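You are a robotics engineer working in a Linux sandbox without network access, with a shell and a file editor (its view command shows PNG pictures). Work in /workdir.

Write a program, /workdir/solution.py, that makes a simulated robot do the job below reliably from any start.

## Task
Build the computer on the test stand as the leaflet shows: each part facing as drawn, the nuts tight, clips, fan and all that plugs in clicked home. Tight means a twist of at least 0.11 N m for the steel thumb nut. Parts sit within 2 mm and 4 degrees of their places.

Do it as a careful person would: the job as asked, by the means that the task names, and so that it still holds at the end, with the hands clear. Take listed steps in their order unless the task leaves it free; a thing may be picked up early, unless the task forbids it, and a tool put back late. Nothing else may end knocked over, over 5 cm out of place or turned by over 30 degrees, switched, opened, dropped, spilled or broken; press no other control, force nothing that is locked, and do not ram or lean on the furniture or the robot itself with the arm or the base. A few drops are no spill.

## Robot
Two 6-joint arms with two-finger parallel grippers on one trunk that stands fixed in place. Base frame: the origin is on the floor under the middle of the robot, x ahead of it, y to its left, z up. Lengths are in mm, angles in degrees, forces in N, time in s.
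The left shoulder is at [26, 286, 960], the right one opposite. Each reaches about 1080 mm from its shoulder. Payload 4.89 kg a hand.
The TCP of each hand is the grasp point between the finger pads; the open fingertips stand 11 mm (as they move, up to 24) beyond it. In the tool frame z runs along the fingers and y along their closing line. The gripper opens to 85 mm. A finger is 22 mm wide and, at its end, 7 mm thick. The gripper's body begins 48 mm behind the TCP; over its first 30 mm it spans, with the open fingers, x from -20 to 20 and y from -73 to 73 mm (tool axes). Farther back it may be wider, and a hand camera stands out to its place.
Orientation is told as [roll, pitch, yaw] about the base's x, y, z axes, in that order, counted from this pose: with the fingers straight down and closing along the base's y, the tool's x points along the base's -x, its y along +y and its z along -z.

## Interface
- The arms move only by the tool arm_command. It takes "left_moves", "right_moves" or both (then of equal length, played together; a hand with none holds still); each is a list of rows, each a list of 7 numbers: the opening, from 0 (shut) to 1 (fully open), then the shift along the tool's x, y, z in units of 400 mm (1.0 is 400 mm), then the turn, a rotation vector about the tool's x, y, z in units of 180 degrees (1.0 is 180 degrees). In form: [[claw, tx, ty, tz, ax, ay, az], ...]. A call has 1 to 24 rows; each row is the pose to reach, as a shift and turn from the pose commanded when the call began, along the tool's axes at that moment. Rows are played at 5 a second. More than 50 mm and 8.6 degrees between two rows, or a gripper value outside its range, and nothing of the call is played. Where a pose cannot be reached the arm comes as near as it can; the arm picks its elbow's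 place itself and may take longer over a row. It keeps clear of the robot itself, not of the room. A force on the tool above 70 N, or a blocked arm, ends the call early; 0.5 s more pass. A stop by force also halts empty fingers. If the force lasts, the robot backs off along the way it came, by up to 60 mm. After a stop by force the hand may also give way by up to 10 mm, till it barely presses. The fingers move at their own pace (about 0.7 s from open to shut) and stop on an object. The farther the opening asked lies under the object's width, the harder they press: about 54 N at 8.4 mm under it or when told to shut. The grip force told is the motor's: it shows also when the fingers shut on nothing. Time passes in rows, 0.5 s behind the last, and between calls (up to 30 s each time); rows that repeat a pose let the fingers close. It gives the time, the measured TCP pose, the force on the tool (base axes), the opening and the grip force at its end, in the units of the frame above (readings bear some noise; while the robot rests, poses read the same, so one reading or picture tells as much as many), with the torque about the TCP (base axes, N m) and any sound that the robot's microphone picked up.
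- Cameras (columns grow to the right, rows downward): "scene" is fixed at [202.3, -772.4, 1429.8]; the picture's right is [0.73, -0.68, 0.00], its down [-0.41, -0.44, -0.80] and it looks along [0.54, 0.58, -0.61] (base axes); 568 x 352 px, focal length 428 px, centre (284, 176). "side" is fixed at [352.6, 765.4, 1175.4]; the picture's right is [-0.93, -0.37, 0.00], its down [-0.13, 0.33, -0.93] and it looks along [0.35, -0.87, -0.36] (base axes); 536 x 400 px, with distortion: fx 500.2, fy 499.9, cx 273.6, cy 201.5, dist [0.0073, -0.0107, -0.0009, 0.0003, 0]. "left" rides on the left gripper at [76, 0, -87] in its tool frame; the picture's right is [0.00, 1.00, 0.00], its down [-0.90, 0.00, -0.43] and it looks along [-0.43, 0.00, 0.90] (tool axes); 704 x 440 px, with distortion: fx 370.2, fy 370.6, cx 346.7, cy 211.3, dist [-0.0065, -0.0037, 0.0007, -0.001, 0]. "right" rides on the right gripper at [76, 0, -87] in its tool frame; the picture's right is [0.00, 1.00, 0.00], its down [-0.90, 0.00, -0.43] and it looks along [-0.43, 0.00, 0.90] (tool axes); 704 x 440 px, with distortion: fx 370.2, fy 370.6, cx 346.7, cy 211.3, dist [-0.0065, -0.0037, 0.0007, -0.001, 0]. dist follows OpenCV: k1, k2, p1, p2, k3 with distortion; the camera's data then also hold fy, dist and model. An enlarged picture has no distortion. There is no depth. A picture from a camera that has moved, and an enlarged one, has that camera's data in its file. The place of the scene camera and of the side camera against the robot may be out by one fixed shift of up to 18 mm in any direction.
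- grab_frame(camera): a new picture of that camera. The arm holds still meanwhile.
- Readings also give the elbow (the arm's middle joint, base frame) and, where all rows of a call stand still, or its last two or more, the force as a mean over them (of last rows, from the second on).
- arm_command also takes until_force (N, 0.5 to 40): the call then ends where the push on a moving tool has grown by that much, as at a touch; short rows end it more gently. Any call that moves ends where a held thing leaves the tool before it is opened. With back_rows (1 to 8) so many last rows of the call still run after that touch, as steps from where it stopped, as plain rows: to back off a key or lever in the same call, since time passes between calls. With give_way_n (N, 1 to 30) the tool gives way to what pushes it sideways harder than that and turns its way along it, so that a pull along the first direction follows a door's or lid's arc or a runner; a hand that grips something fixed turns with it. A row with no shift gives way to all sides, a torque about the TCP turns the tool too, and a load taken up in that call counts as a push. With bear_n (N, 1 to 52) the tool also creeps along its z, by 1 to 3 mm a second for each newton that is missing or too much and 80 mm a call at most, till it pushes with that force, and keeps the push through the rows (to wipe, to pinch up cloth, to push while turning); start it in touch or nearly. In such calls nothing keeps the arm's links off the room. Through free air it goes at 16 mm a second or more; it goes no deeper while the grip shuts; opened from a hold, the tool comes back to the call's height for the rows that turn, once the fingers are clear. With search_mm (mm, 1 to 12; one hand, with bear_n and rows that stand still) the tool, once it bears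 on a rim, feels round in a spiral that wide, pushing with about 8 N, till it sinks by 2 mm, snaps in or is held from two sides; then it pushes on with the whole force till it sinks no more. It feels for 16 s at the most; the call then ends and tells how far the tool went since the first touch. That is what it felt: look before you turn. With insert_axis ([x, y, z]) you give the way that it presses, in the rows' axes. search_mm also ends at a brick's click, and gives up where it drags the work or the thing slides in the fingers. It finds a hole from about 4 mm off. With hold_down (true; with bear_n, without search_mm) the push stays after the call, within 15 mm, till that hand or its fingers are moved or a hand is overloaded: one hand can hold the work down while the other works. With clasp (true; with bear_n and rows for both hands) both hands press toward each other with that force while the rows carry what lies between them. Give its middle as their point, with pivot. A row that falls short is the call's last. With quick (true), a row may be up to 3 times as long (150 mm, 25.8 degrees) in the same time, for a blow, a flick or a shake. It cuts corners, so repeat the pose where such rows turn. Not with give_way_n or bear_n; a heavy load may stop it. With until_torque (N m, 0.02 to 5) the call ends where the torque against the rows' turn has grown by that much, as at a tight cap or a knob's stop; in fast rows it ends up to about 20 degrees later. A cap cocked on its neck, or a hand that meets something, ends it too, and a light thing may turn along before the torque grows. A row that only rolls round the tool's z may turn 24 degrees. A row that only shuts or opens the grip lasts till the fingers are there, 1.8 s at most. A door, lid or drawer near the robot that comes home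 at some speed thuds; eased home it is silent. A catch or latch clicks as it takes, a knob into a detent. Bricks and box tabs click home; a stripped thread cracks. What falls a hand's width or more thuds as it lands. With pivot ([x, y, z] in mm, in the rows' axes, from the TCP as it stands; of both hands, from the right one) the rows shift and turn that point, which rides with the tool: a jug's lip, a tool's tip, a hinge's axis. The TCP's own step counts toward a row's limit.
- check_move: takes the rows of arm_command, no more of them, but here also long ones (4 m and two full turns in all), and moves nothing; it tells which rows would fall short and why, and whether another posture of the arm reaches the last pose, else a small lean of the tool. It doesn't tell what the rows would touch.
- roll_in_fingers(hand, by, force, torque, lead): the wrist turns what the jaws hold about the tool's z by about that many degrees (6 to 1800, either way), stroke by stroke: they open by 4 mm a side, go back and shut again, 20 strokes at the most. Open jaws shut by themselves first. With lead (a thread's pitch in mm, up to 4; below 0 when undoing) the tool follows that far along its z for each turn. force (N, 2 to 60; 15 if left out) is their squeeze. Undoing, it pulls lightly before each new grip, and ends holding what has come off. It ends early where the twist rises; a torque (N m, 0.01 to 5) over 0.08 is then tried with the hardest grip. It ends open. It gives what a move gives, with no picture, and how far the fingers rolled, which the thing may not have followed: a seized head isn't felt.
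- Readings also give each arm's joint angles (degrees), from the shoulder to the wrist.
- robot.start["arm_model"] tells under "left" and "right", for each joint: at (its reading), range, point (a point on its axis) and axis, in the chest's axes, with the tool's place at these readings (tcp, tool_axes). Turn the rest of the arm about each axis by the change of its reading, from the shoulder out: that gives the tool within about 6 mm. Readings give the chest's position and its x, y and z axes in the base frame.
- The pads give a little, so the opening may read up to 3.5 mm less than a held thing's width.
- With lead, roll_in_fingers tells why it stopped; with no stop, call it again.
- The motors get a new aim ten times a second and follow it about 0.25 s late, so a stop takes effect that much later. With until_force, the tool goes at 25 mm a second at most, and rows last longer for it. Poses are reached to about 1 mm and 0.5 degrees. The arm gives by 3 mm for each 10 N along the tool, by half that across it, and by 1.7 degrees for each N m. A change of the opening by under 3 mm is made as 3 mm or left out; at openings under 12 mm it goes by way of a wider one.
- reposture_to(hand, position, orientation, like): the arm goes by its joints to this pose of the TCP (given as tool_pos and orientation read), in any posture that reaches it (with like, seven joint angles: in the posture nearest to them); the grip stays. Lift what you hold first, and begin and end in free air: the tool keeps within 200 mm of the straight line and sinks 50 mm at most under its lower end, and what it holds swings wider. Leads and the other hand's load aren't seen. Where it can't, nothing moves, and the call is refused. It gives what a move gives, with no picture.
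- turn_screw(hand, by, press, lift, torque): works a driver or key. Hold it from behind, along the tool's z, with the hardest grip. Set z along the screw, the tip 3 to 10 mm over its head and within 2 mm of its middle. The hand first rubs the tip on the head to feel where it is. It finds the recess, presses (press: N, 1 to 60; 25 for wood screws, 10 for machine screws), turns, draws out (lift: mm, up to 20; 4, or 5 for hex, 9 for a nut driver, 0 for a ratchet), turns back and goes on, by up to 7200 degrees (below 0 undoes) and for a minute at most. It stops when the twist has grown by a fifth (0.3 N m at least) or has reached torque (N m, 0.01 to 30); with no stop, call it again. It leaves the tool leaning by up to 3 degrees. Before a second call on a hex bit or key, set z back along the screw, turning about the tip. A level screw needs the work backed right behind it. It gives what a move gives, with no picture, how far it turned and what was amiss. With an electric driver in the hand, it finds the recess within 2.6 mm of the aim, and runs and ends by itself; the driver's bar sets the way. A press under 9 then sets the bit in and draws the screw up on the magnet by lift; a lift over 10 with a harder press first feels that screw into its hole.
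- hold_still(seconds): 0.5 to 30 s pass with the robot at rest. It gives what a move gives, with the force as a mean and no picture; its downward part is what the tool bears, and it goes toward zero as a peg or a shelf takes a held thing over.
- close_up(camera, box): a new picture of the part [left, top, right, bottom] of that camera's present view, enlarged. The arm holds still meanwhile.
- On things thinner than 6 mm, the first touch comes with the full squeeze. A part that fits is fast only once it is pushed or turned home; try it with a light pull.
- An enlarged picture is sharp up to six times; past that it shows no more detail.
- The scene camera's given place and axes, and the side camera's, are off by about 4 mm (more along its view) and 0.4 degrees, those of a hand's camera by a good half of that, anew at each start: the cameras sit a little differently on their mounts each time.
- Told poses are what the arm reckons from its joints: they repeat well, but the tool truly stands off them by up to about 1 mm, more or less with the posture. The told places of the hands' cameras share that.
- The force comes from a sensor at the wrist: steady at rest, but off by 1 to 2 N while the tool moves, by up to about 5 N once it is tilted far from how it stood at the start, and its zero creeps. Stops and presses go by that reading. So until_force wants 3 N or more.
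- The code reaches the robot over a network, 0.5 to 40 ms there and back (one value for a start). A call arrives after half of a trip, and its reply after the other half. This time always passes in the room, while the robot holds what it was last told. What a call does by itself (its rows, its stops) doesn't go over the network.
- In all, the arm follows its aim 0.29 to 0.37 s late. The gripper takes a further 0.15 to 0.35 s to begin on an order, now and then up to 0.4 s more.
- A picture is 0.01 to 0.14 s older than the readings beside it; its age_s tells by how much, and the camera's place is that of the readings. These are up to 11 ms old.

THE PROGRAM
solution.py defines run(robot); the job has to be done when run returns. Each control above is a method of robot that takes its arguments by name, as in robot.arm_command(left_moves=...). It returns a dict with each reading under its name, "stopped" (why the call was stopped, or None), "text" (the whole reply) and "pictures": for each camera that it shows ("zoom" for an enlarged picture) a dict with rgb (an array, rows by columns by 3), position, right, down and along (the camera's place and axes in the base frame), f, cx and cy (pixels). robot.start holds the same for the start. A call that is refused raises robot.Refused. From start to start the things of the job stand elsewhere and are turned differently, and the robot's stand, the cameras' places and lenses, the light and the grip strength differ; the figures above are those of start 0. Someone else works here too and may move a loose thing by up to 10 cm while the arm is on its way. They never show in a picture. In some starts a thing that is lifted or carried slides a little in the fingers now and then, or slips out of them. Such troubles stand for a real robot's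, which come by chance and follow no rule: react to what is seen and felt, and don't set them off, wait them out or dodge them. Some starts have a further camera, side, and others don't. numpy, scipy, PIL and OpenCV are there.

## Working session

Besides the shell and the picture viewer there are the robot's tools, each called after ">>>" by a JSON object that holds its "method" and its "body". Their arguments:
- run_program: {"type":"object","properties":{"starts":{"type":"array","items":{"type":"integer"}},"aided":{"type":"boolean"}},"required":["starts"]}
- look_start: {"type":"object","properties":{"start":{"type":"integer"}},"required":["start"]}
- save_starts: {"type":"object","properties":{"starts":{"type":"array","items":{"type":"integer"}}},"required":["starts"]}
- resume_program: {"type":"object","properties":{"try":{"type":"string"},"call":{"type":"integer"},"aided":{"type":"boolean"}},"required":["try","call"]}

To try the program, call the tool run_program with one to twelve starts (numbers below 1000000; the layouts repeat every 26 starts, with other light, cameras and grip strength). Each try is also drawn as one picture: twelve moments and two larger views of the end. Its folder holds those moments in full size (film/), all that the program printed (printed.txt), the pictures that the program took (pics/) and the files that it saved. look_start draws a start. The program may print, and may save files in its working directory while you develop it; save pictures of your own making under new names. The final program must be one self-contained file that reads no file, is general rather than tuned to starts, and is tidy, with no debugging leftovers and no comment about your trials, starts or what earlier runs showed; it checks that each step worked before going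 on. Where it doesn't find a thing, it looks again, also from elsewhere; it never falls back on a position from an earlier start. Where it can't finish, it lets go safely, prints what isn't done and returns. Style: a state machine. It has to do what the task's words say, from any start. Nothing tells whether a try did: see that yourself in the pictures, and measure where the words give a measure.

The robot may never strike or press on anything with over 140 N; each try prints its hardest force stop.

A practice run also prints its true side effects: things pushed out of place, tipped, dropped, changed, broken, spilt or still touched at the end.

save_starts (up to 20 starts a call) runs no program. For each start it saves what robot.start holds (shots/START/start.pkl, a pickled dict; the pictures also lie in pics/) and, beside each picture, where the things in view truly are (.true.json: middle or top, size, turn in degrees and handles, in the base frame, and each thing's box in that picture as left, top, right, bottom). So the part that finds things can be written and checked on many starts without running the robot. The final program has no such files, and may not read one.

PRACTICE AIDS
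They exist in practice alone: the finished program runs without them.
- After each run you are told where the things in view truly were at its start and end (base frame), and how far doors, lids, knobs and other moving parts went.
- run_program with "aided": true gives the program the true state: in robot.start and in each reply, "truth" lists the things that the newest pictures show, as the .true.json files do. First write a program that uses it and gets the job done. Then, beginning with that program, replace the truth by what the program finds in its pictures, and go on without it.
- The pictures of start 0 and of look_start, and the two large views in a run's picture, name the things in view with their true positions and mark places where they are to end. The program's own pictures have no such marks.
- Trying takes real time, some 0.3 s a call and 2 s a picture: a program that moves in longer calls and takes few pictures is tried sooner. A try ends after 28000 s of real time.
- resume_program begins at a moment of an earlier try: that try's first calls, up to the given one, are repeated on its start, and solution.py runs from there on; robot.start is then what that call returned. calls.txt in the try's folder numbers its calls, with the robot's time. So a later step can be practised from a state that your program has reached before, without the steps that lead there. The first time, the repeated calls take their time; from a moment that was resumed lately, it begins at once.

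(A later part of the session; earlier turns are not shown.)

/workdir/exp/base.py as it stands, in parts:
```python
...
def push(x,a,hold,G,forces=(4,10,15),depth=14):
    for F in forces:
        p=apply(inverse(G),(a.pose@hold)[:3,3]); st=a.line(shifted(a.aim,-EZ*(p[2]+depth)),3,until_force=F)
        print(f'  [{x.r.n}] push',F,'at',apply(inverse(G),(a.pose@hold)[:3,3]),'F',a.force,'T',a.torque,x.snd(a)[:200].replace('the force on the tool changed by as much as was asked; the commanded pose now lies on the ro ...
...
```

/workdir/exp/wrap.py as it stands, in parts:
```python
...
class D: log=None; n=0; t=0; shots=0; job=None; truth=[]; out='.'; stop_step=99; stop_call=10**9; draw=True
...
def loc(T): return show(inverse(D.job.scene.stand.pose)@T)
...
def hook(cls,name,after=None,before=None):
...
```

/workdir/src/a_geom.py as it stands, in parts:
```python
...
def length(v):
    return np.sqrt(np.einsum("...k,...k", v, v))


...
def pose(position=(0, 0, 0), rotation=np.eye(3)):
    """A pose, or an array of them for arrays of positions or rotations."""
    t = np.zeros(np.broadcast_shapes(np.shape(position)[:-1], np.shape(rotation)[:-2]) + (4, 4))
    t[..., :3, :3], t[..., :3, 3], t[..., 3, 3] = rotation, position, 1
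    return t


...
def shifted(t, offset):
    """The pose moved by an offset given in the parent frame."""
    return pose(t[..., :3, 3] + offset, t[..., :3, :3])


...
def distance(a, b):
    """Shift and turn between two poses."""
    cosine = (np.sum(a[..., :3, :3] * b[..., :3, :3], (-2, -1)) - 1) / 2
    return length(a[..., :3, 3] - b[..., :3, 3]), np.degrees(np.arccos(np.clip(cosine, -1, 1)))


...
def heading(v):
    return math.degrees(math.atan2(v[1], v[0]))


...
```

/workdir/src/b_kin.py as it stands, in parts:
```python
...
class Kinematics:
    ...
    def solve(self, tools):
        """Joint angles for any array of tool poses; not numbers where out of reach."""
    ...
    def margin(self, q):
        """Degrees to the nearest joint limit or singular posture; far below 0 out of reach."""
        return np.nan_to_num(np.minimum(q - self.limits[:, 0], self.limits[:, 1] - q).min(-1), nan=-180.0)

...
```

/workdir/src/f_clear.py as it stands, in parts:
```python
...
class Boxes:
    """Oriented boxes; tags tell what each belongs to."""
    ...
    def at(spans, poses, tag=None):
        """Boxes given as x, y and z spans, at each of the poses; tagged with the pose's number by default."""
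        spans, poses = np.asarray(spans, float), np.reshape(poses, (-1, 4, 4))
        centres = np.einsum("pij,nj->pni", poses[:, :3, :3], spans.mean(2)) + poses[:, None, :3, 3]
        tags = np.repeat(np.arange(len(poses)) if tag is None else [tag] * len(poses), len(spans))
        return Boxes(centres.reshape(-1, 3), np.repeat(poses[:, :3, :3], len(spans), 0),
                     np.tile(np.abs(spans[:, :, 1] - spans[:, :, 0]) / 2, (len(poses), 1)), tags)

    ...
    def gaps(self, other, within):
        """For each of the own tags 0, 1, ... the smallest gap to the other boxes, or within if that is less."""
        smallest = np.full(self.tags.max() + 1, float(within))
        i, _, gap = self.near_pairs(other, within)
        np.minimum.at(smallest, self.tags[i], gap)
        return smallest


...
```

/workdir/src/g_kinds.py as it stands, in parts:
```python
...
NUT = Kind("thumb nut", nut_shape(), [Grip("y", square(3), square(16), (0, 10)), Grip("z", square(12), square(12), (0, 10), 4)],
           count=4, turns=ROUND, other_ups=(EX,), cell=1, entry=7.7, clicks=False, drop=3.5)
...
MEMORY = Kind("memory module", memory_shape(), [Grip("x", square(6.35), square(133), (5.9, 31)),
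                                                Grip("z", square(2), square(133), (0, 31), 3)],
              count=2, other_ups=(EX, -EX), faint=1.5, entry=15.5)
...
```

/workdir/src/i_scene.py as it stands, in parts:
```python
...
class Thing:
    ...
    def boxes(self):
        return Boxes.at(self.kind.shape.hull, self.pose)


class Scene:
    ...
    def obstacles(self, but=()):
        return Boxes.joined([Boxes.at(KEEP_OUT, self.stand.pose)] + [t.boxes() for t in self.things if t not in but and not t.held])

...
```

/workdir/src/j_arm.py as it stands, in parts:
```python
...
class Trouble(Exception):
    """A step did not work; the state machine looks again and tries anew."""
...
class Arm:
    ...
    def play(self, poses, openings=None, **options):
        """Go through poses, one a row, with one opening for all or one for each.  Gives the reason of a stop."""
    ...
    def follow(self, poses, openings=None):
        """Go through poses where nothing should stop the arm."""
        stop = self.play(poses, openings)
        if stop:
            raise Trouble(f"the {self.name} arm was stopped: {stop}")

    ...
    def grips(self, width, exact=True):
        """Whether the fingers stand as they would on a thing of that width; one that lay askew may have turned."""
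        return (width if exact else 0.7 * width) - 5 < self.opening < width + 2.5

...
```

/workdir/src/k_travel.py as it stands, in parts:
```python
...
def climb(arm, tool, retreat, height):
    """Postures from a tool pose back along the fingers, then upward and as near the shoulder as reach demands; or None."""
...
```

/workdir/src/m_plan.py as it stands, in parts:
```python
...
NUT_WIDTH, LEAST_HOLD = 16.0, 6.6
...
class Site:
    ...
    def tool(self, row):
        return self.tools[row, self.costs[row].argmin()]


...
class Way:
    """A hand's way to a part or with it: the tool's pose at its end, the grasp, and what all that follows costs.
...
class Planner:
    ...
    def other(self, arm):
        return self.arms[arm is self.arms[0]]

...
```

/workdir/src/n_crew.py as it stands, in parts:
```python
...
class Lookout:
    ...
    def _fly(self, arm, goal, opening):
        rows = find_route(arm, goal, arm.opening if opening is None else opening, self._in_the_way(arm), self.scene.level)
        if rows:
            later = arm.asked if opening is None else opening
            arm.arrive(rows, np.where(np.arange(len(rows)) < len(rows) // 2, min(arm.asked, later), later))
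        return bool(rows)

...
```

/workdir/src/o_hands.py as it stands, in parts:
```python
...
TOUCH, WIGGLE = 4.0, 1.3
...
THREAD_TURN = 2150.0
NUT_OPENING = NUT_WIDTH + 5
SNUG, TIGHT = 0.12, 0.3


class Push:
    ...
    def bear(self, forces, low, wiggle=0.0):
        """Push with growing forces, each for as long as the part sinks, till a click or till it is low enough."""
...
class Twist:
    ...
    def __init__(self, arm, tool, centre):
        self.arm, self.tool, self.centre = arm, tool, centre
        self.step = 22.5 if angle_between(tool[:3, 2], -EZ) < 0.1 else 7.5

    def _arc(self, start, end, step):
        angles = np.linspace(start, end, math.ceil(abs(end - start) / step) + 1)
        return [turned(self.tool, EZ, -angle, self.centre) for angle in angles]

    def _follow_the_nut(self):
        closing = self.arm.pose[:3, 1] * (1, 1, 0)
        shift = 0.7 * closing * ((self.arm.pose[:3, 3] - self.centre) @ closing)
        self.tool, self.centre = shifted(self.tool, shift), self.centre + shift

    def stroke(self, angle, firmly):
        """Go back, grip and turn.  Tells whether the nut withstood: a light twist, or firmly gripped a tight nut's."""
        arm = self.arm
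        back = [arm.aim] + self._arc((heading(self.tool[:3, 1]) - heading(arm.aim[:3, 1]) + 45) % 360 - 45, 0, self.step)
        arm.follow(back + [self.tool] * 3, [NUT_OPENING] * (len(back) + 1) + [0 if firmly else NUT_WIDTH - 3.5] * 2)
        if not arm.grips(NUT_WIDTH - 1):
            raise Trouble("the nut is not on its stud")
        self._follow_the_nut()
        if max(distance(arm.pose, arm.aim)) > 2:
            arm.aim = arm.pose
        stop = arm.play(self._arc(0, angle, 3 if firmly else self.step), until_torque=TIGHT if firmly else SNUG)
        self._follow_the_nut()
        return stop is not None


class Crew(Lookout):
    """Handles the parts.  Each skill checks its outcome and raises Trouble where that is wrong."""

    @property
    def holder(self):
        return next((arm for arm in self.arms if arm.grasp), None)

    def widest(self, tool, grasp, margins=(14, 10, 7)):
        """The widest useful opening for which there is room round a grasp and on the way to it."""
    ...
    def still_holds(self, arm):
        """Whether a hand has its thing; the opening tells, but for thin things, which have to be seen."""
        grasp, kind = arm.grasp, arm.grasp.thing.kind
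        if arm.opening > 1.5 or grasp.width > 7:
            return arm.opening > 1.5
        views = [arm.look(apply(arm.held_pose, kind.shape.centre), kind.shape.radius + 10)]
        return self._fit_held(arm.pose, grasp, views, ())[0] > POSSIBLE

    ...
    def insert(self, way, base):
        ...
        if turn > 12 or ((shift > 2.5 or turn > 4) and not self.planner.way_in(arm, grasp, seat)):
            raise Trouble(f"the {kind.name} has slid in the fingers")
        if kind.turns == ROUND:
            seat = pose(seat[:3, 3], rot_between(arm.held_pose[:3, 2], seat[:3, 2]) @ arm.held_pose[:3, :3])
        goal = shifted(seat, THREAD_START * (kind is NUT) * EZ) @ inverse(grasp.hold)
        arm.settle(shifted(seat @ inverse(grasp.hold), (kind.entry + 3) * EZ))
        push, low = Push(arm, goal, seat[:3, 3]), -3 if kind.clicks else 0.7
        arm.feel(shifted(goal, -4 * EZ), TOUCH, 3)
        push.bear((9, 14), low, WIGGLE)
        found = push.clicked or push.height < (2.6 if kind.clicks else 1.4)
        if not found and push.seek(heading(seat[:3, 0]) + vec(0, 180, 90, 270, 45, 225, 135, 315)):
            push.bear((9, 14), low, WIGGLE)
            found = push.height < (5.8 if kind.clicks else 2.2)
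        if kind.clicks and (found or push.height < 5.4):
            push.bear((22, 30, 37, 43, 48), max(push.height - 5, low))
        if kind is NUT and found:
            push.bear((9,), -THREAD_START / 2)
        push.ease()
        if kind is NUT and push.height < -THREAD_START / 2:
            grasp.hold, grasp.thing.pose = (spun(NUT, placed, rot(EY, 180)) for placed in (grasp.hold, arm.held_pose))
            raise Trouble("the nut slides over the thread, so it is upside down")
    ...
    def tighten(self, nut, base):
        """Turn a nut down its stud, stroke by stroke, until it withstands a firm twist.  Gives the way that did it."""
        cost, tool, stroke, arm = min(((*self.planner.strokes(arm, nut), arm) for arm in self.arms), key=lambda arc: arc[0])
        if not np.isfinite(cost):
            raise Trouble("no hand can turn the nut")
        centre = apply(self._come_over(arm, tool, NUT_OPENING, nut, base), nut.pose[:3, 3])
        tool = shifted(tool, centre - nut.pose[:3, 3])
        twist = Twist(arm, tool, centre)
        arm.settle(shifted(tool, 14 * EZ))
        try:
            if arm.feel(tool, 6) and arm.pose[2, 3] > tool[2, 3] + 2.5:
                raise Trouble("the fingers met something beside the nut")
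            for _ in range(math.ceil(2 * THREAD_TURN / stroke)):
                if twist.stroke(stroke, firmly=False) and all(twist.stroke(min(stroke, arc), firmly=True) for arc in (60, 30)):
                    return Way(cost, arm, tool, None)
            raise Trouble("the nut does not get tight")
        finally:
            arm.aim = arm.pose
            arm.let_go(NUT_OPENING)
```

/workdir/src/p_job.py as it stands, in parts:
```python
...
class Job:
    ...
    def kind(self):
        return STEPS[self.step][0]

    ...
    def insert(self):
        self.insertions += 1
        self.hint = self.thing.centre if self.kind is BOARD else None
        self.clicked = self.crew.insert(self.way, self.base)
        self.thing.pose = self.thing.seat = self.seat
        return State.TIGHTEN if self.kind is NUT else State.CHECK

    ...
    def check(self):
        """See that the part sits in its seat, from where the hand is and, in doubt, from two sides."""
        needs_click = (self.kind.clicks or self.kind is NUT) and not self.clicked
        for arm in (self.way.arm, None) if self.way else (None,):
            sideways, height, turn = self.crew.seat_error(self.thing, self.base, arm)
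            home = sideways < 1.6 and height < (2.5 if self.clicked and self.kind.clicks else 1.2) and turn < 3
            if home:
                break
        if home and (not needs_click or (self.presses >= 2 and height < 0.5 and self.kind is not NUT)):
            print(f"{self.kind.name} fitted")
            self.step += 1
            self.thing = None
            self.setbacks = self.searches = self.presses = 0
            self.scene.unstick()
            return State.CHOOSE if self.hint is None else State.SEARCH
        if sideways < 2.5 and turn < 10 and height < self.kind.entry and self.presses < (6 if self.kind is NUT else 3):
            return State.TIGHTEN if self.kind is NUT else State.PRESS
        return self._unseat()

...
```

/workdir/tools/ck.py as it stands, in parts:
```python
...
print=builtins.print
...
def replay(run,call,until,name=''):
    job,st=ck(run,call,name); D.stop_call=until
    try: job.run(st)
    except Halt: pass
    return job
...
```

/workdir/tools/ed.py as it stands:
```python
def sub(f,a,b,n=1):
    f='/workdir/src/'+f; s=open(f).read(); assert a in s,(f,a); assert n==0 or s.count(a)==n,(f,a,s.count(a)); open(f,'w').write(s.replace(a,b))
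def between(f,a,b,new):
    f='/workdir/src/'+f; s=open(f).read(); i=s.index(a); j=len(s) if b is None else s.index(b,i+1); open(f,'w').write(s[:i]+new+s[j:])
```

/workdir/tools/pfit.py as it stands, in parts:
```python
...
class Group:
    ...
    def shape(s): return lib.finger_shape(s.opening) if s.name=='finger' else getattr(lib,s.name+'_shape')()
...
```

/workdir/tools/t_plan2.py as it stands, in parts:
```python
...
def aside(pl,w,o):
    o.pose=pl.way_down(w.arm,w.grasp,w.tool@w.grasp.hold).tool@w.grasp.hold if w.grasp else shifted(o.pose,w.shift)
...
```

```bash
cd /workdir; cat > /tmp/e.py <<'EOF'
import sys; sys.path.insert(0,'tools')
from ed import *
sub('o_hands.py','SNUG, TIGHT = 0.12, 0.3\n','SNUG, TIGHT = 0.12, 0.2\nFIRM_PUSHES = (22, 30, 37, 43, 48, 53, 58)\n')
sub('o_hands.py','''        self.arm, self.tool, self.centre = arm, tool, centre
        self.step''','''        self.arm, self.tool, self.centre, self.seen = arm, tool, centre, centre
        self.step''')
between('o_hands.py','    def _follow_the_nut(self):','class Crew(Lookout):','''    def _follow_the_nut(self):
        closing = self.arm.pose[:3, 1] * (1, 1, 0)
        offset = self.centre + 0.7 * closing * ((self.arm.pose[:3, 3] - self.centre) @ closing) - self.seen
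        centre = self.seen + offset * min(1.0, 1.5 / max(length(offset), 0.1))
        self.tool, self.centre = shifted(self.tool, centre - self.centre), centre

    def stroke(self, angle, firmly):
        """Go back, grip and turn.  Tells whether the nut withstood; one that does may also push light fingers aside."""
        arm = self.arm
        back = [arm.aim] + self._arc((heading(self.tool[:3, 1]) - heading(arm.aim[:3, 1]) + 45) % 360 - 45, 0, self.step)
        arm.follow(back + [self.tool] * 3, [NUT_OPENING] * (len(back) + 1) + [0 if firmly else NUT_WIDTH - 3.5] * 2)
        if not arm.grips(NUT_WIDTH - 1):
            raise Trouble("the nut is not on its stud")
        self._follow_the_nut()
        if max(distance(arm.pose, arm.aim)) > 2:
            arm.aim = arm.pose
        arc = self._arc(0, angle, 3 if firmly else self.step)
        stop = arm.play(arc, until_torque=TIGHT if firmly else SNUG) or ""
        pushed_aside = "left the tool" in stop or min(distance(arm.pose, np.array(arc))[0]) > 2.5
        if not pushed_aside:
            self._follow_the_nut()
        return "torque" in stop or (pushed_aside and not firmly)


''')
sub('o_hands.py','''            for _ in range(math.ceil(2 * THREAD_TURN / stroke)):
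                if twist.stroke(stroke, firmly=False) and all(twist.stroke(min(stroke, arc), firmly=True) for arc in (60, 30)):
                    return Way(cost, arm, tool, None)
            raise Trouble("the nut does not get tight")
''','''            total = withstood = 0
            while withstood < 3:
                firmly = withstood > 0 or total > 1.25 * THREAD_TURN
                angle = min(stroke, 60) if firmly else stroke
                withstood = withstood + 1 if twist.stroke(angle, firmly) else 0
                total += angle
                if total > 2.5 * THREAD_TURN:
                    raise Trouble("the nut does not get tight")
            return Way(cost, arm, tool, None)
''')
sub('o_hands.py','''            push.bear((9, 14), low, WIGGLE)
            found = push.height < (5.8 if kind.clicks else 2.2)
        if kind.clicks and (found or push.height < 5.4):
            push.bear((22, 30, 37, 43, 48), max(push.height - 5, low))
''','''            push.bear((9, 14, 20, 26) if kind is MEMORY else (9, 14), max(low, 5.0 * (kind is MEMORY)), WIGGLE)
            found = push.height < (6.7 if kind is MEMORY else 5.8 if kind.clicks else 2.2)
        if kind.clicks and (found or push.height < 5.4):
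            push.bear(FIRM_PUSHES, max(push.height - 7, low))
''')
sub('o_hands.py','arm.opening > 1.5 or grasp.width > 7:','arm.opening > 1.5 or grasp.width > 5:')
sub('p_job.py','''        if sideways < 2.5 and turn < 10 and height < self.kind.entry and self.presses < (6 if self.kind is NUT else 3):
''','''        latched_askew = self.kind.clicks and self.clicked and height < 1
        if sideways < 2.5 and turn < 10 and height < self.kind.entry and not latched_askew and self.presses < (6 if self.kind is NUT else 3):
''')
EOF
python /tmp/e.py; cd tools; export OMP_NUM_THREADS=1; cat > t_tmp.py <<'EOF'
from ck import *
D.draw=False
def a_route(r,x,arm,goal,opening,obstacles,level):
    if r is None:
        k=arm.kinematics; ends=k.solve(np.array([arm.aim,goal])); print('NO ROUTE',arm.name,loc(arm.aim),loc(goal),ends,k.margin(ends),arm.boxes(ends,opening,arm.grasp).gaps(obstacles,12),opening)
        o=D.job.crew.other(arm)
        print([(n,arm.boxes(ends[1:],opening).gaps(b,20)) for n,b in (('scene',D.job.scene.obstacles()),('other',o.boxes(o.posture,o.opening)),('held',Boxes.at(o.grasp.thing.kind.shape.hull,o.held_pose)))])
        for rt in (0,70,150):
            for h in (0,50,150): print(rt,h,climb(arm,goal,rt,h) is not None,end='; ')
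import ck as C
C.hook(vars(C),'find_route',a_route)
replay('040_start46',910,914)
EOF
python t_tmp.py | cut -c1-330
```

```text
[910] CARRY graphics card step 15 t=0 cpu=1 
[910]   way_over l9/t44/w13 in part [-3.9 -5.5 52.5][180. -10.   0.] 0.9s
[910] PASS_OVER graphics card step 15 t=0 cpu=2 
NO ROUTE left [-545.4 -396.9  470.8][179.8  12.3 -70.1] [-451.  -190.1  128.2][-146.6  -30.4  -59.6] [[-19.8 -20.4 100.3  92.2  90.2  -0. ]
 [-19.   31.8  95.7 104.5  51.5  12.5]] [63.7 39.5] [12.  -5.8] 27.0
[('scene', array([-5.8])), ('other', array([20.])), ('held', array([15.5]))]
0 0 True; 0 50 True; 0 150 True; 70 0 True; 70 50 True; 70 150 True; 150 0 True; 150 50 True; 150 150 True; pass_over: there is no clear way for the left arm
[913] RECOVER graphics card step 15 t=2182 cpu=2 
[914] CARRY graphics card step 15 t=2183 cpu=2 
```

```bash
cd /workdir; ls; wc -l src/*.py; cat cfg.py; nproc; free -g
```

```text
cfg.py
exp
old
pics
runs
shots
solution.py
src
start0
tools
v
   136 src/a_geom.py
    76 src/b_kin.py
   140 src/c_solid.py
   234 src/d_models.py
   300 src/e_fit.py
    85 src/f_clear.py
   231 src/g_kinds.py
   219 src/h_detect.py
   299 src/i_scene.py
   184 src/j_arm.py
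   105 src/k_travel.py
    31 src/l_calib.py
   388 src/m_plan.py
   162 src/n_crew.py
   340 src/o_hands.py
   267 src/p_job.py
  3197 total
stop_step=99
2
               total        used        free      shared  buff/cache   available
Mem:               3           0           3           0           0           3
Swap:              0           0           0
```

```bash
cd /workdir; cat src/m_plan.py
```

```text
# ----------------------------------------------------------------------------
# Planning: which hand takes a part, how, and by what way it comes to its seat.
# ----------------------------------------------------------------------------

MOST_TILT = 66.0
HOVER, LIFT = 5.0, 35.0
AWKWARD, DEAD_END = 26.0, 120.0
NUT_WIDTH, LEAST_HOLD = 16.0, 6.6
# What is up as a nut is turned over in stages: it is stood on its rim, and then let go leaning, so that it falls flat.
NUT_STAGES = [unit(vec(1, 0, -0.2)), unit(vec(1, 0, 1.3))]
TURNS = Rotation.random(900, random_state=1).as_matrix()


def fingertip_heights(tools, widths):
    """How high the lowest corner of the fingertips stands at each tool pose."""
    x, y, z, height = np.moveaxis(tools[..., 2, :], -1, 0)
    return height + z * fingertip_reach(widths) - 11 * np.abs(x) - (widths / 2 + 9) * np.abs(y)


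class Site:
    """Poses at which one hand may take a part or let it go, with what each grasp costs at each of them.

    Reach is worked out for all grasps at once, room only for those that come into question.
    At a tight site the fingers may graze things, and the hand makes do with less room.
    """

    def __init__(self, arm, grasps, poses, obstacles, floor, lift, retreat, tight=False):
        self.arm, self.grasps, self.obstacles, self.retreat = arm, grasps, obstacles, retreat
        self.finger_gap, self.body_gap, self.spread = (-0.4, 1.0, 7.0) if tight else (0.6, 4.0, 13.0)
        self.tools = poses @ grasps.tools[:, None]
        tilts = angle_between(self.tools[..., :3, 2], -EZ)
        usable = (tilts < MOST_TILT) & (fingertip_heights(self.tools, grasps.widths[:, None]) > floor + self.finger_gap)
        tools = self.tools[usable]
        ease = np.min([arm.kinematics.ease(t) for t in (tools, shifted(tools, EZ * lift), backed(tools, retreat))], 0)
        self.costs = np.full(tilts.shape, np.inf)
        self.costs[usable] = np.where(ease > JOINT_MARGIN, (tilts[usable] / 25) ** 2 + 12 / np.maximum(ease, 1), np.inf)
        self.checked = np.zeros(len(tilts), bool)

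    def check(self, rows):
        """Add what lack of room costs these grasps."""
        rows = rows[~self.checked[rows]]
        self.checked[rows] = True
        for width in np.unique(self.grasps.widths[rows]):
            alike = rows[self.grasps.widths[rows] == width]
            row, column = np.nonzero(np.isfinite(self.costs[alike]))
            if len(row):
                self.costs[alike[row], column] += self._room_costs(self.tools[alike[row], column], width)

    def _room_costs(self, tools, width):
        costs = np.full(len(tools), np.inf)
        narrow = Boxes.at(finger_spans(width + 4, width), tools).gaps(self.obstacles, 3)
        fits = narrow > self.finger_gap
        if fits.any():
            tools, narrow = tools[fits], narrow[fits]
            wide = Boxes.at(finger_spans(min(width + 13, FULL_OPENING)), tools).gaps(self.obstacles, 1)
            body = Boxes.joined([Boxes.at(body_spans(min(width + self.spread, FULL_OPENING)), tools)] + [
                link_boxes(self.arm.kinematics, self.arm.kinematics.solve(t)) for t in (tools, backed(tools, self.retreat))])
            body = body.gaps(self.obstacles, 12)
            cramped = 4 / np.maximum(narrow, 0.8) + 8 * np.maximum(0.8 - narrow, 0) + 1.5 * (wide < 0.5) + 3 * np.maximum(4 - body, 0)
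            costs[fits] = np.where(body > self.body_gap, cramped + 12 / np.maximum(body, 1), np.inf)
        return costs

    def tool(self, row):
        return self.tools[row, self.costs[row].argmin()]


def cheapest_grasps(sites, count=1, limit=np.inf):
    """The cheapest grasps that fit at all the sites, one of each group, as (cost, row)."""
    grasps, checked = sites[0].grasps, np.zeros(len(sites[0].checked), bool)
    chunk = max(24, 240 // max(site.costs.shape[1] for site in sites))
    while True:
        totals = grasps.costs + sum(site.costs.min(1) for site in sites)
        order = np.argsort(totals)[:np.sum(totals < limit)]
        sure = order[checked[order]]
        leaders = sure[np.sort(np.unique(grasps.groups[sure], return_index=True)[1])][:count]
        bound = totals[leaders[-1]] if len(leaders) == count else limit
        rows = order[~checked[order] & (totals[order] + 2.3 * len(sites) < bound)][:chunk]
        if not len(rows):
            return [(totals[row], row) for row in leaders]
        checked[rows] = True
        for site in sites:
            site.check(rows)
            rows = rows[np.isfinite(site.costs[rows].min(1))]


class Way:
    """A hand's way to a part or with it: the tool's pose at its end, the grasp, and what all that follows costs.

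    seats tells that it ends in the part's seat; shift is by how much the fingertips then push the part.
    """

    def __init__(self, cost, arm, tool, grasp, seats=False, shift=None):
        self.cost, self.arm, self.tool, self.grasp, self.seats, self.shift = cost, arm, tool, grasp, seats, shift


def cheapest(ways):
    return min((way for way in ways if way), key=lambda way: way.cost, default=None)


class Planner:
    """Finds ways in a scene."""

    def __init__(self, scene, arms):
        self.scene, self.arms = scene, arms

    def other(self, arm):
        return self.arms[arm is self.arms[0]]

    def pick_site(self, arm, thing, placed=None, tight=False, rough=None):
        """Each grasp's cost at a thing where it lies, or at another place; what failed on it before costs more."""
        poses = thing.pose[None] if rough else thing.kind.equals(thing.pose if placed is None else placed)
        site = Site(arm, rough or thing.kind.grasps, poses, self.scene.obstacles([thing]), self.scene.level,
                    LIFT / 2 if tight else LIFT, APPROACH, tight)
        site.costs += self._failures(site, thing)
        return site

    @staticmethod
    def _failures(site, thing):
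        """What likeness to the grasps that have failed on a thing costs at a site."""
        misses = [distance(site.tools, tool) for tool in thing.failed_grasps]
        return sum(5 * np.exp(-(shift / 8) ** 2 - (turn / 25) ** 2) for shift, turn in misses)

    def seat_site(self, arm, thing, seat, grasps, tight=False):
        kind, rise = thing.kind, thing.kind.entry + HOVER + 8
        turns = pose(rotation=yaws(48)) if kind is NUT else kind.symmetries
        return Site(arm, grasps, shifted(seat, kind.drop * EZ) @ turns, self.scene.obstacles([thing]),
                    seat[2, 3] - 45, rise - kind.drop, rise, tight)

    @staticmethod
    def _way(cost, site, row, thing):
        grasps = site.grasps
        return Way(cost, site.arm, site.tool(row), Grasp(thing, inverse(grasps.tools[row]), grasps.widths[row], grasps.exact))

    def _direct(self, picks, seats, thing):
        best = None
        for pick in sorted(picks, key=lambda site: site.costs.min()):
            for cost, row in cheapest_grasps([pick, seats[pick.arm]], limit=best.cost if best else np.inf):
                best = self._way(cost, pick, row, thing)
        return best

    def _free_spots(self, thing, up):
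        return self.scene.free_spots(thing, up, [arm.kinematics.base for arm in self.arms])

    def _way_aside(self, thing, tight=False, rough=None):
        picks = [self.pick_site(arm, thing, None, tight, rough) for arm in self.arms]
        ways = [self._way(cost, site, row, thing) for site in picks for cost, row in cheapest_grasps([site], 10)]
        return next((way for way in sorted(ways, key=lambda way: way.cost) if self.way_down(way.arm, way.grasp, way.tool @ way.grasp.hold)), None)

    def way_aside(self, thing):
        """The best way to take a thing up in order to lay it on a free spot; if need be a tight or rough grasp, or a nudge."""
        way = self._way_aside(thing)
        if not (way and way.cost < AWKWARD):
            way = cheapest([way, self._way_aside(thing, True)])
        if thing.kind is BOARD or (way and way.cost < AWKWARD):
            return way
        rough = rough_grasps(thing.kind.shape, thing.pose)
        return cheapest([way, rough and self._way_aside(thing, True, rough), self.way_to_nudge(thing)])

    @staticmethod
    def _next_stage(thing, lain):
        """For a nut that is not upright, what is to be up when it is let go next, in a list."""
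        return [up for up in NUT_STAGES if thing.kind is NUT and up[2] > lain[2, 2] + 0.45][:1]

    def way_to_turn(self, thing):
        """The best way to take up a nut that is not upright, so that it can be turned by a stage."""
        ways = []
        for up, arm in itertools.product(self._next_stage(thing, thing.pose), self.arms):
            pick = self.pick_site(arm, thing)
            spots = shifted(self._free_spots(thing, up)[0].reshape(-1, SPOT_YAWS, 4, 4)[::9].reshape(-1, 4, 4), 3.5 * EZ)
            down = Site(arm, NUT.grasps, spots, self.scene.obstacles([thing]), self.scene.level, 20, 20)
            ways += [self._way(cost, pick, row, thing) for cost, row in cheapest_grasps([pick, down])]
        return cheapest(ways)

    def _free_shifts(self, thing):
        """The shifts over the bench in which a thing meets nothing, as (what they and the pick after them cost, shift)."""
        obstacles = self.scene.obstacles([thing])

        def room(shift):
            path = shifted(thing.pose, np.linspace(0, 1, 16)[:, None] * shift + 2 * EZ)
            return Boxes.at(thing.kind.shape.hull, path, 0).gaps(obstacles, 2)[0]

        ways = direction(heading(self.scene.stand.pose[:3, 0]) + np.arange(0, 360, 22.5))
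        for shift in np.concatenate([25 * ways, 50 * ways, 85 * ways]):
            place = self.scene.local(thing.centre + shift)
            if room(shift) > room(0 * shift) - 1 and all(low < x < high for x, (low, high) in zip(place, FREE_BENCH[:2])):
                picks = [self.pick_site(arm, thing, shifted(thing.pose, shift)) for arm in self.arms]
                yield min([cost for site in picks for cost, _ in cheapest_grasps([site])] + [60]) + length(shift) / 20, shift

    def way_to_nudge(self, thing):
        """The best way to push a thing, with shut fingertips, to where a hand gets at it more easily."""
        foot = thing.centre * (1, 1, 0) + apply(thing.pose, thing.kind.shape.vertices)[:, 2].min() * EZ
        obstacles, ways = self.scene.obstacles([thing]), []
        for onward, shift in sorted(self._free_shifts(thing), key=lambda choice: choice[0]):
            if ways and onward / 2 + 10 > cheapest(ways).cost:
                break
            frame = pose(foot, rot(EZ, heading(shift)))
            pushers, stroke = nudges(thing.kind.shape, inverse(frame) @ thing.pose), shift + 4 * unit(shift)
            for arm in self.arms:
                sites = [Site(arm, pushers, shifted(frame, share * stroke)[None], obstacles, foot[2], 0, 25, True) for share in (0, 0.33, 0.67, 1)]
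                sites[0].costs += 6 * self._failures(sites[0], thing)
                ways += [Way(6 + onward / 2 + cost / 4, arm, sites[0].tool(row), None, shift=stroke) for cost, row in cheapest_grasps(sites)]
        return cheapest(ways)

    def way_to_seat(self, thing, seat):
        """The best way to take a thing up so that it reaches its seat, directly or by way of the other hand."""
        picks = [self.pick_site(arm, thing) for arm in self.arms]
        seats = {arm: self.seat_site(arm, thing, seat, thing.kind.grasps) for arm in self.arms}
        best = self._direct(picks, seats, thing)
        if thing.kind in (BOARD, NUT) or (best and best.cost < AWKWARD):
            return best
        for pick in picks:
            givers = cheapest_grasps([pick], 70)
            takers = self._takers(seats[self.other(pick.arm)], thing) if givers else []
            for cost, row in givers:
                if not takers or (best and cost + takers[0][0] + 4 > best.cost):
                    break
                way = self._way(cost, pick, row, thing)
                meeting = self._handover(pick.arm, way.grasp, takers, best.cost - cost if best else np.inf)
                if meeting:
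                    way.cost += meeting.cost
                    best = cheapest([best, way])
        return best

    def way_on(self, arm, seat):
        """Where a held thing goes next on its way to a seat: into it, to the other hand, or down for a better grasp."""
        grasp = arm.grasp
        passable = grasp.exact and grasp.thing.kind not in (BOARD, NUT)
        way = self.way_in(arm, grasp, seat) if grasp.exact else None
        if passable and not (way and way.cost < AWKWARD):
            way = cheapest([way, self.way_over(arm, seat)])
        way = way or self.way_down(arm, grasp, grasp.thing.pose, seat)
        if passable and not (way and way.cost < DEAD_END):
            return self.way_over(arm, seat, and_back=True) or way
        return way

    def way_in(self, arm, grasp, seat):
        """The tool's pose at the seat for a grasp that is had already."""
        site = self.seat_site(arm, grasp.thing, seat, Grasps.single(inverse(grasp.hold), grasp.width), True)
        return cheapest(Way(cost, arm, shifted(site.tool(0), -grasp.thing.kind.drop * EZ), grasp, True) for cost, _ in cheapest_grasps([site]))

    def _ways_down(self, arm, grasp, up):
        """For each yaw the best way to a free spot, as (way, the thing's pose there); fingers that stand out let it fall a little."""
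        thing = grasp.thing
        spots, costs = self._free_spots(thing, up)
        if not len(spots):
            return []
        grounds = np.min(spots[:, 2, :3] @ thing.kind.shape.vertices.T, axis=1) + spots[:, 2, 3]
        falls = np.maximum(grounds + 0.3 - fingertip_heights(spots @ inverse(grasp.hold), grasp.width), 0)
        site = Site(arm, Grasps.single(inverse(grasp.hold), grasp.width), shifted(spots, falls[:, None] * EZ),
                    self.scene.obstacles([thing]), self.scene.level, 20, 20, True)
        site.check(np.arange(1))
        costs = np.where(falls < 15, site.costs[0] + costs + falls, np.inf)
        best = costs.reshape(-1, SPOT_YAWS).argmin(0) * SPOT_YAWS + np.arange(SPOT_YAWS)
        return [(Way(costs[k], arm, site.tools[0, k], grasp), spots[k]) for k in best if np.isfinite(costs[k])]

    def way_down(self, arm, grasp, lain, seat=None):
        """The way to a free spot where a held thing will lie as it has lain, and from which it best gets to a seat.

        A nut that is not upright is turned by a stage, if its grasp allows that.
        """
        thing, up = grasp.thing, grasp.thing.kind.side_up(lain)
        ups = [up, lain[2, :3]] if grasp.exact and angle_between(up, lain[2, :3]) > 8 else [lain[2, :3], up]
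        stage = self._next_stage(thing, lain)
        ways = next(filter(None, (self._ways_down(arm, grasp, side) for side in stage + ups)), [])
        if seat is not None and not stage:
            seats = {user: self.seat_site(user, thing, seat, thing.kind.grasps) for user in self.arms}
            for way, spot in ways:
                picks = [self.pick_site(user, thing, spot) for user in self.arms]
                onward = self._direct(picks, seats, thing)
                way.cost += min(onward.cost, 60) if onward else DEAD_END + self._unhandiness(picks, spot, seat, thing)
        return cheapest(way for way, _ in ways)

    @staticmethod
    def _unhandiness(picks, placed, seat, thing):
        """For a thing with no direct way to its seat: how hard it is to take up, or for the board, how far it has yet to turn."""
        if thing.kind is BOARD:
            return distance(placed, seat)[1] / 4
        return min([cost for site in picks for cost, _ in cheapest_grasps([site])] + [DEAD_END])

    def way_over(self, giver, seat, and_back=False):
        """The other hand's way to take over what the giver holds, to fit it or to give it back in a better grasp.

        The way's tool pose fixes where the two hands meet.
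        """
        thing = giver.grasp.thing
        takers = self._takers(self.seat_site(giver if and_back else self.other(giver), thing, seat, thing.kind.grasps), thing)
        return self._handover(giver, giver.grasp, self._go_betweens(takers, thing) if and_back and takers else takers)

    def _go_betweens(self, takers, thing):
        """Grasps from which one of the takers can take over, in the takers' form."""
        grasps = thing.kind.grasps
        order = np.argsort(grasps.costs)
        rows = order[np.unique(grasps.groups[order], return_index=True)[1]]
        tools, widths = grasps.tools[rows], grasps.widths[rows]
        onward = [cost + self._crowding(Grasp(thing, inverse(tool), width), tools, widths) for cost, tool, width in takers[:24:3]]
        return list(zip(grasps.costs[rows] + np.min(onward, 0), tools, widths))

    @staticmethod
    def _crowding(grasp, tools, widths):
        """What nearness to a hand in a grasp costs a second hand at tool poses in the thing's frame."""
        opened, costs = min(grasp.width + 14, FULL_OPENING), np.zeros(len(tools))
        first = Boxes.at(finger_spans(opened, grasp.width) + body_spans(opened), inverse(grasp.hold))
        for width in np.unique(widths):
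            alike = widths == width
            gaps = Boxes.at(finger_spans(width + 14, width) + body_spans(width + 14), tools[alike]).gaps(first, 12)
            costs[alike] = np.where(gaps > 2.2, 16 / np.maximum(gaps, 1), np.inf)
        return costs

    @staticmethod
    def _takers(site, thing):
        """Grasps that fit at a seat, as (cost, tool in the thing's frame, width), the cheapest first."""
        return [(cost, like @ site.grasps.tools[row], site.grasps.widths[row])
                for cost, row in cheapest_grasps([site], 240 // len(thing.kind.symmetries)) for like in thing.kind.symmetries]

    def _handover(self, giver, grasp, takers, limit=np.inf):
        if not takers:
            return None
        costs, tools, widths = map(np.array, zip(*takers))
        costs += self._crowding(grasp, tools, widths)
        for k in np.argsort(costs)[:4]:
            if costs[k] + 3 < limit:
                taking = Grasp(grasp.thing, inverse(tools[k]), widths[k])
                for cost, meeting in self._meeting(giver, grasp, taking):
                    return Way(costs[k] + cost, self.other(giver), meeting @ tools[k], taking)
        return None

    def _meeting(self, giver, giving, taking):
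        """Yields (cost, pose of the thing) for places over the bench at which both hands can hold it."""
        taker, shape = self.other(giver), giving.thing.kind.shape
        hands = ((giver, inverse(giving.hold)), (taker, inverse(taking.hold)))
        tilts = np.array([angle_between(TURNS @ tool[:3, 2], -EZ) for _, tool in hands])
        turns = np.argsort(tilts.max(0))[:160]
        places, place_costs = self.scene.meeting_places()
        poses = pose(places[:, None] - TURNS[turns] @ shape.centre, TURNS[turns]).reshape(-1, 4, 4)
        ease = np.min([arm.kinematics.ease(backed(poses @ tool, way)) for arm, tool in hands for way in (0, APPROACH + 10)], 0)
        costs = (place_costs[:, None] + (tilts.max(0)[turns] / 50) ** 2).ravel() + 25 / np.maximum(ease, 1)
        usable = np.flatnonzero(ease > 8)
        usable = usable[np.argsort(costs[usable])][:60]
        if not len(usable):
            return
        obstacles = self.scene.obstacles([giving.thing])
        postures = [arm.kinematics.solve(poses[usable] @ tool) for arm, tool in hands]
        gaps = np.minimum(giver.boxes(postures[0], giving.width + 14, giving).gaps(obstacles, 25),
                          taker.boxes(postures[1], taking.width + 14).gaps(obstacles, 25))
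        for k in np.flatnonzero(gaps > 20):
            links = [link_boxes(arm.kinematics, q[k:k + 1]) for (arm, _), q in zip(hands, postures)]
            if min(links[0].gaps(taker.boxes(postures[1][k], 40), 25)[0], links[1].gaps(giver.boxes(postures[0][k], 40), 25)[0]) > 20:
                yield costs[usable[k]], poses[usable[k]]

    def _leaning_site(self, arm, thing, point, width, leans, sides, heights, count):
        """A site for fingertips over a point of a thing, leaning and shifted along their width, at many yaws.

        The pads always reach down to LEAST_HOLD over the point.
        """
        tools, costs = [], []
        for lean, side, height in itertools.product(leans, sides, heights):
            turn = rot(EY, lean) @ FINGERS_DOWN
            tips = vec(side + 5 * turn[0, 2], 0, height + 11 * abs(turn[2, 0]))
            across, _, beyond = (LEAST_HOLD * EZ - tips) @ turn
            if abs(across) < 11 and beyond < 0:
                tools.append(pose(tips - turn[:, 2] * fingertip_reach(width), turn))
                costs.append((side / 4) ** 2 + height / 2 + (lean / 20) ** 2)
        rows = np.arange(len(tools))
        grasps = Grasps(np.array(tools), np.full(len(rows), width), np.array(costs), rows)
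        site = Site(arm, grasps, pose(point, yaws(count)), self.scene.obstacles([thing]), point[2] - 1, 14, 14, True)
        for chunk in np.array_split(rows, math.ceil(len(rows) / 5)):
            site.check(chunk)
        return site

    def way_to_press(self, thing):
        """The best pose of shut fingers on the top of a thing that sits in its seat."""
        top = apply(thing.pose, EZ * thing.kind.shape.high[2])
        sites = [self._leaning_site(arm, thing, top, 0.0, range(-30, 31, 5), [0], [0], 24) for arm in self.arms]
        return cheapest(Way(cost, site.arm, site.tool(row), None) for site in sites for cost, row in cheapest_grasps([site]))

    def strokes(self, arm, nut):
        """The best arc over which a hand can turn a nut on its stud: (cost, tool at the arc's start, degrees)."""
        arcs = []
        for choices in (([0], [0], [2]), (range(-33, 34, 2), range(-9, 10, 3), (2, 3, 4))):
            site = self._leaning_site(arm, nut, nut.pose[:3, 3], NUT_WIDTH, *choices, 72)
            for stroke in (10, 15, 20, 30, 40, 60, 90, 135, 180, 270):
                worst = np.max([np.roll(site.costs, k, 1) for k in range(stroke // 5 + 1)], 0) + site.grasps.costs[:, None]
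                arcs.append((worst.min() + 300 / stroke, site.tools.reshape(-1, 4, 4)[worst.argmin()], stroke))
            if min(arc[0] for arc in arcs) < 12:
                break
        return min(arcs, key=lambda arc: arc[0])
```

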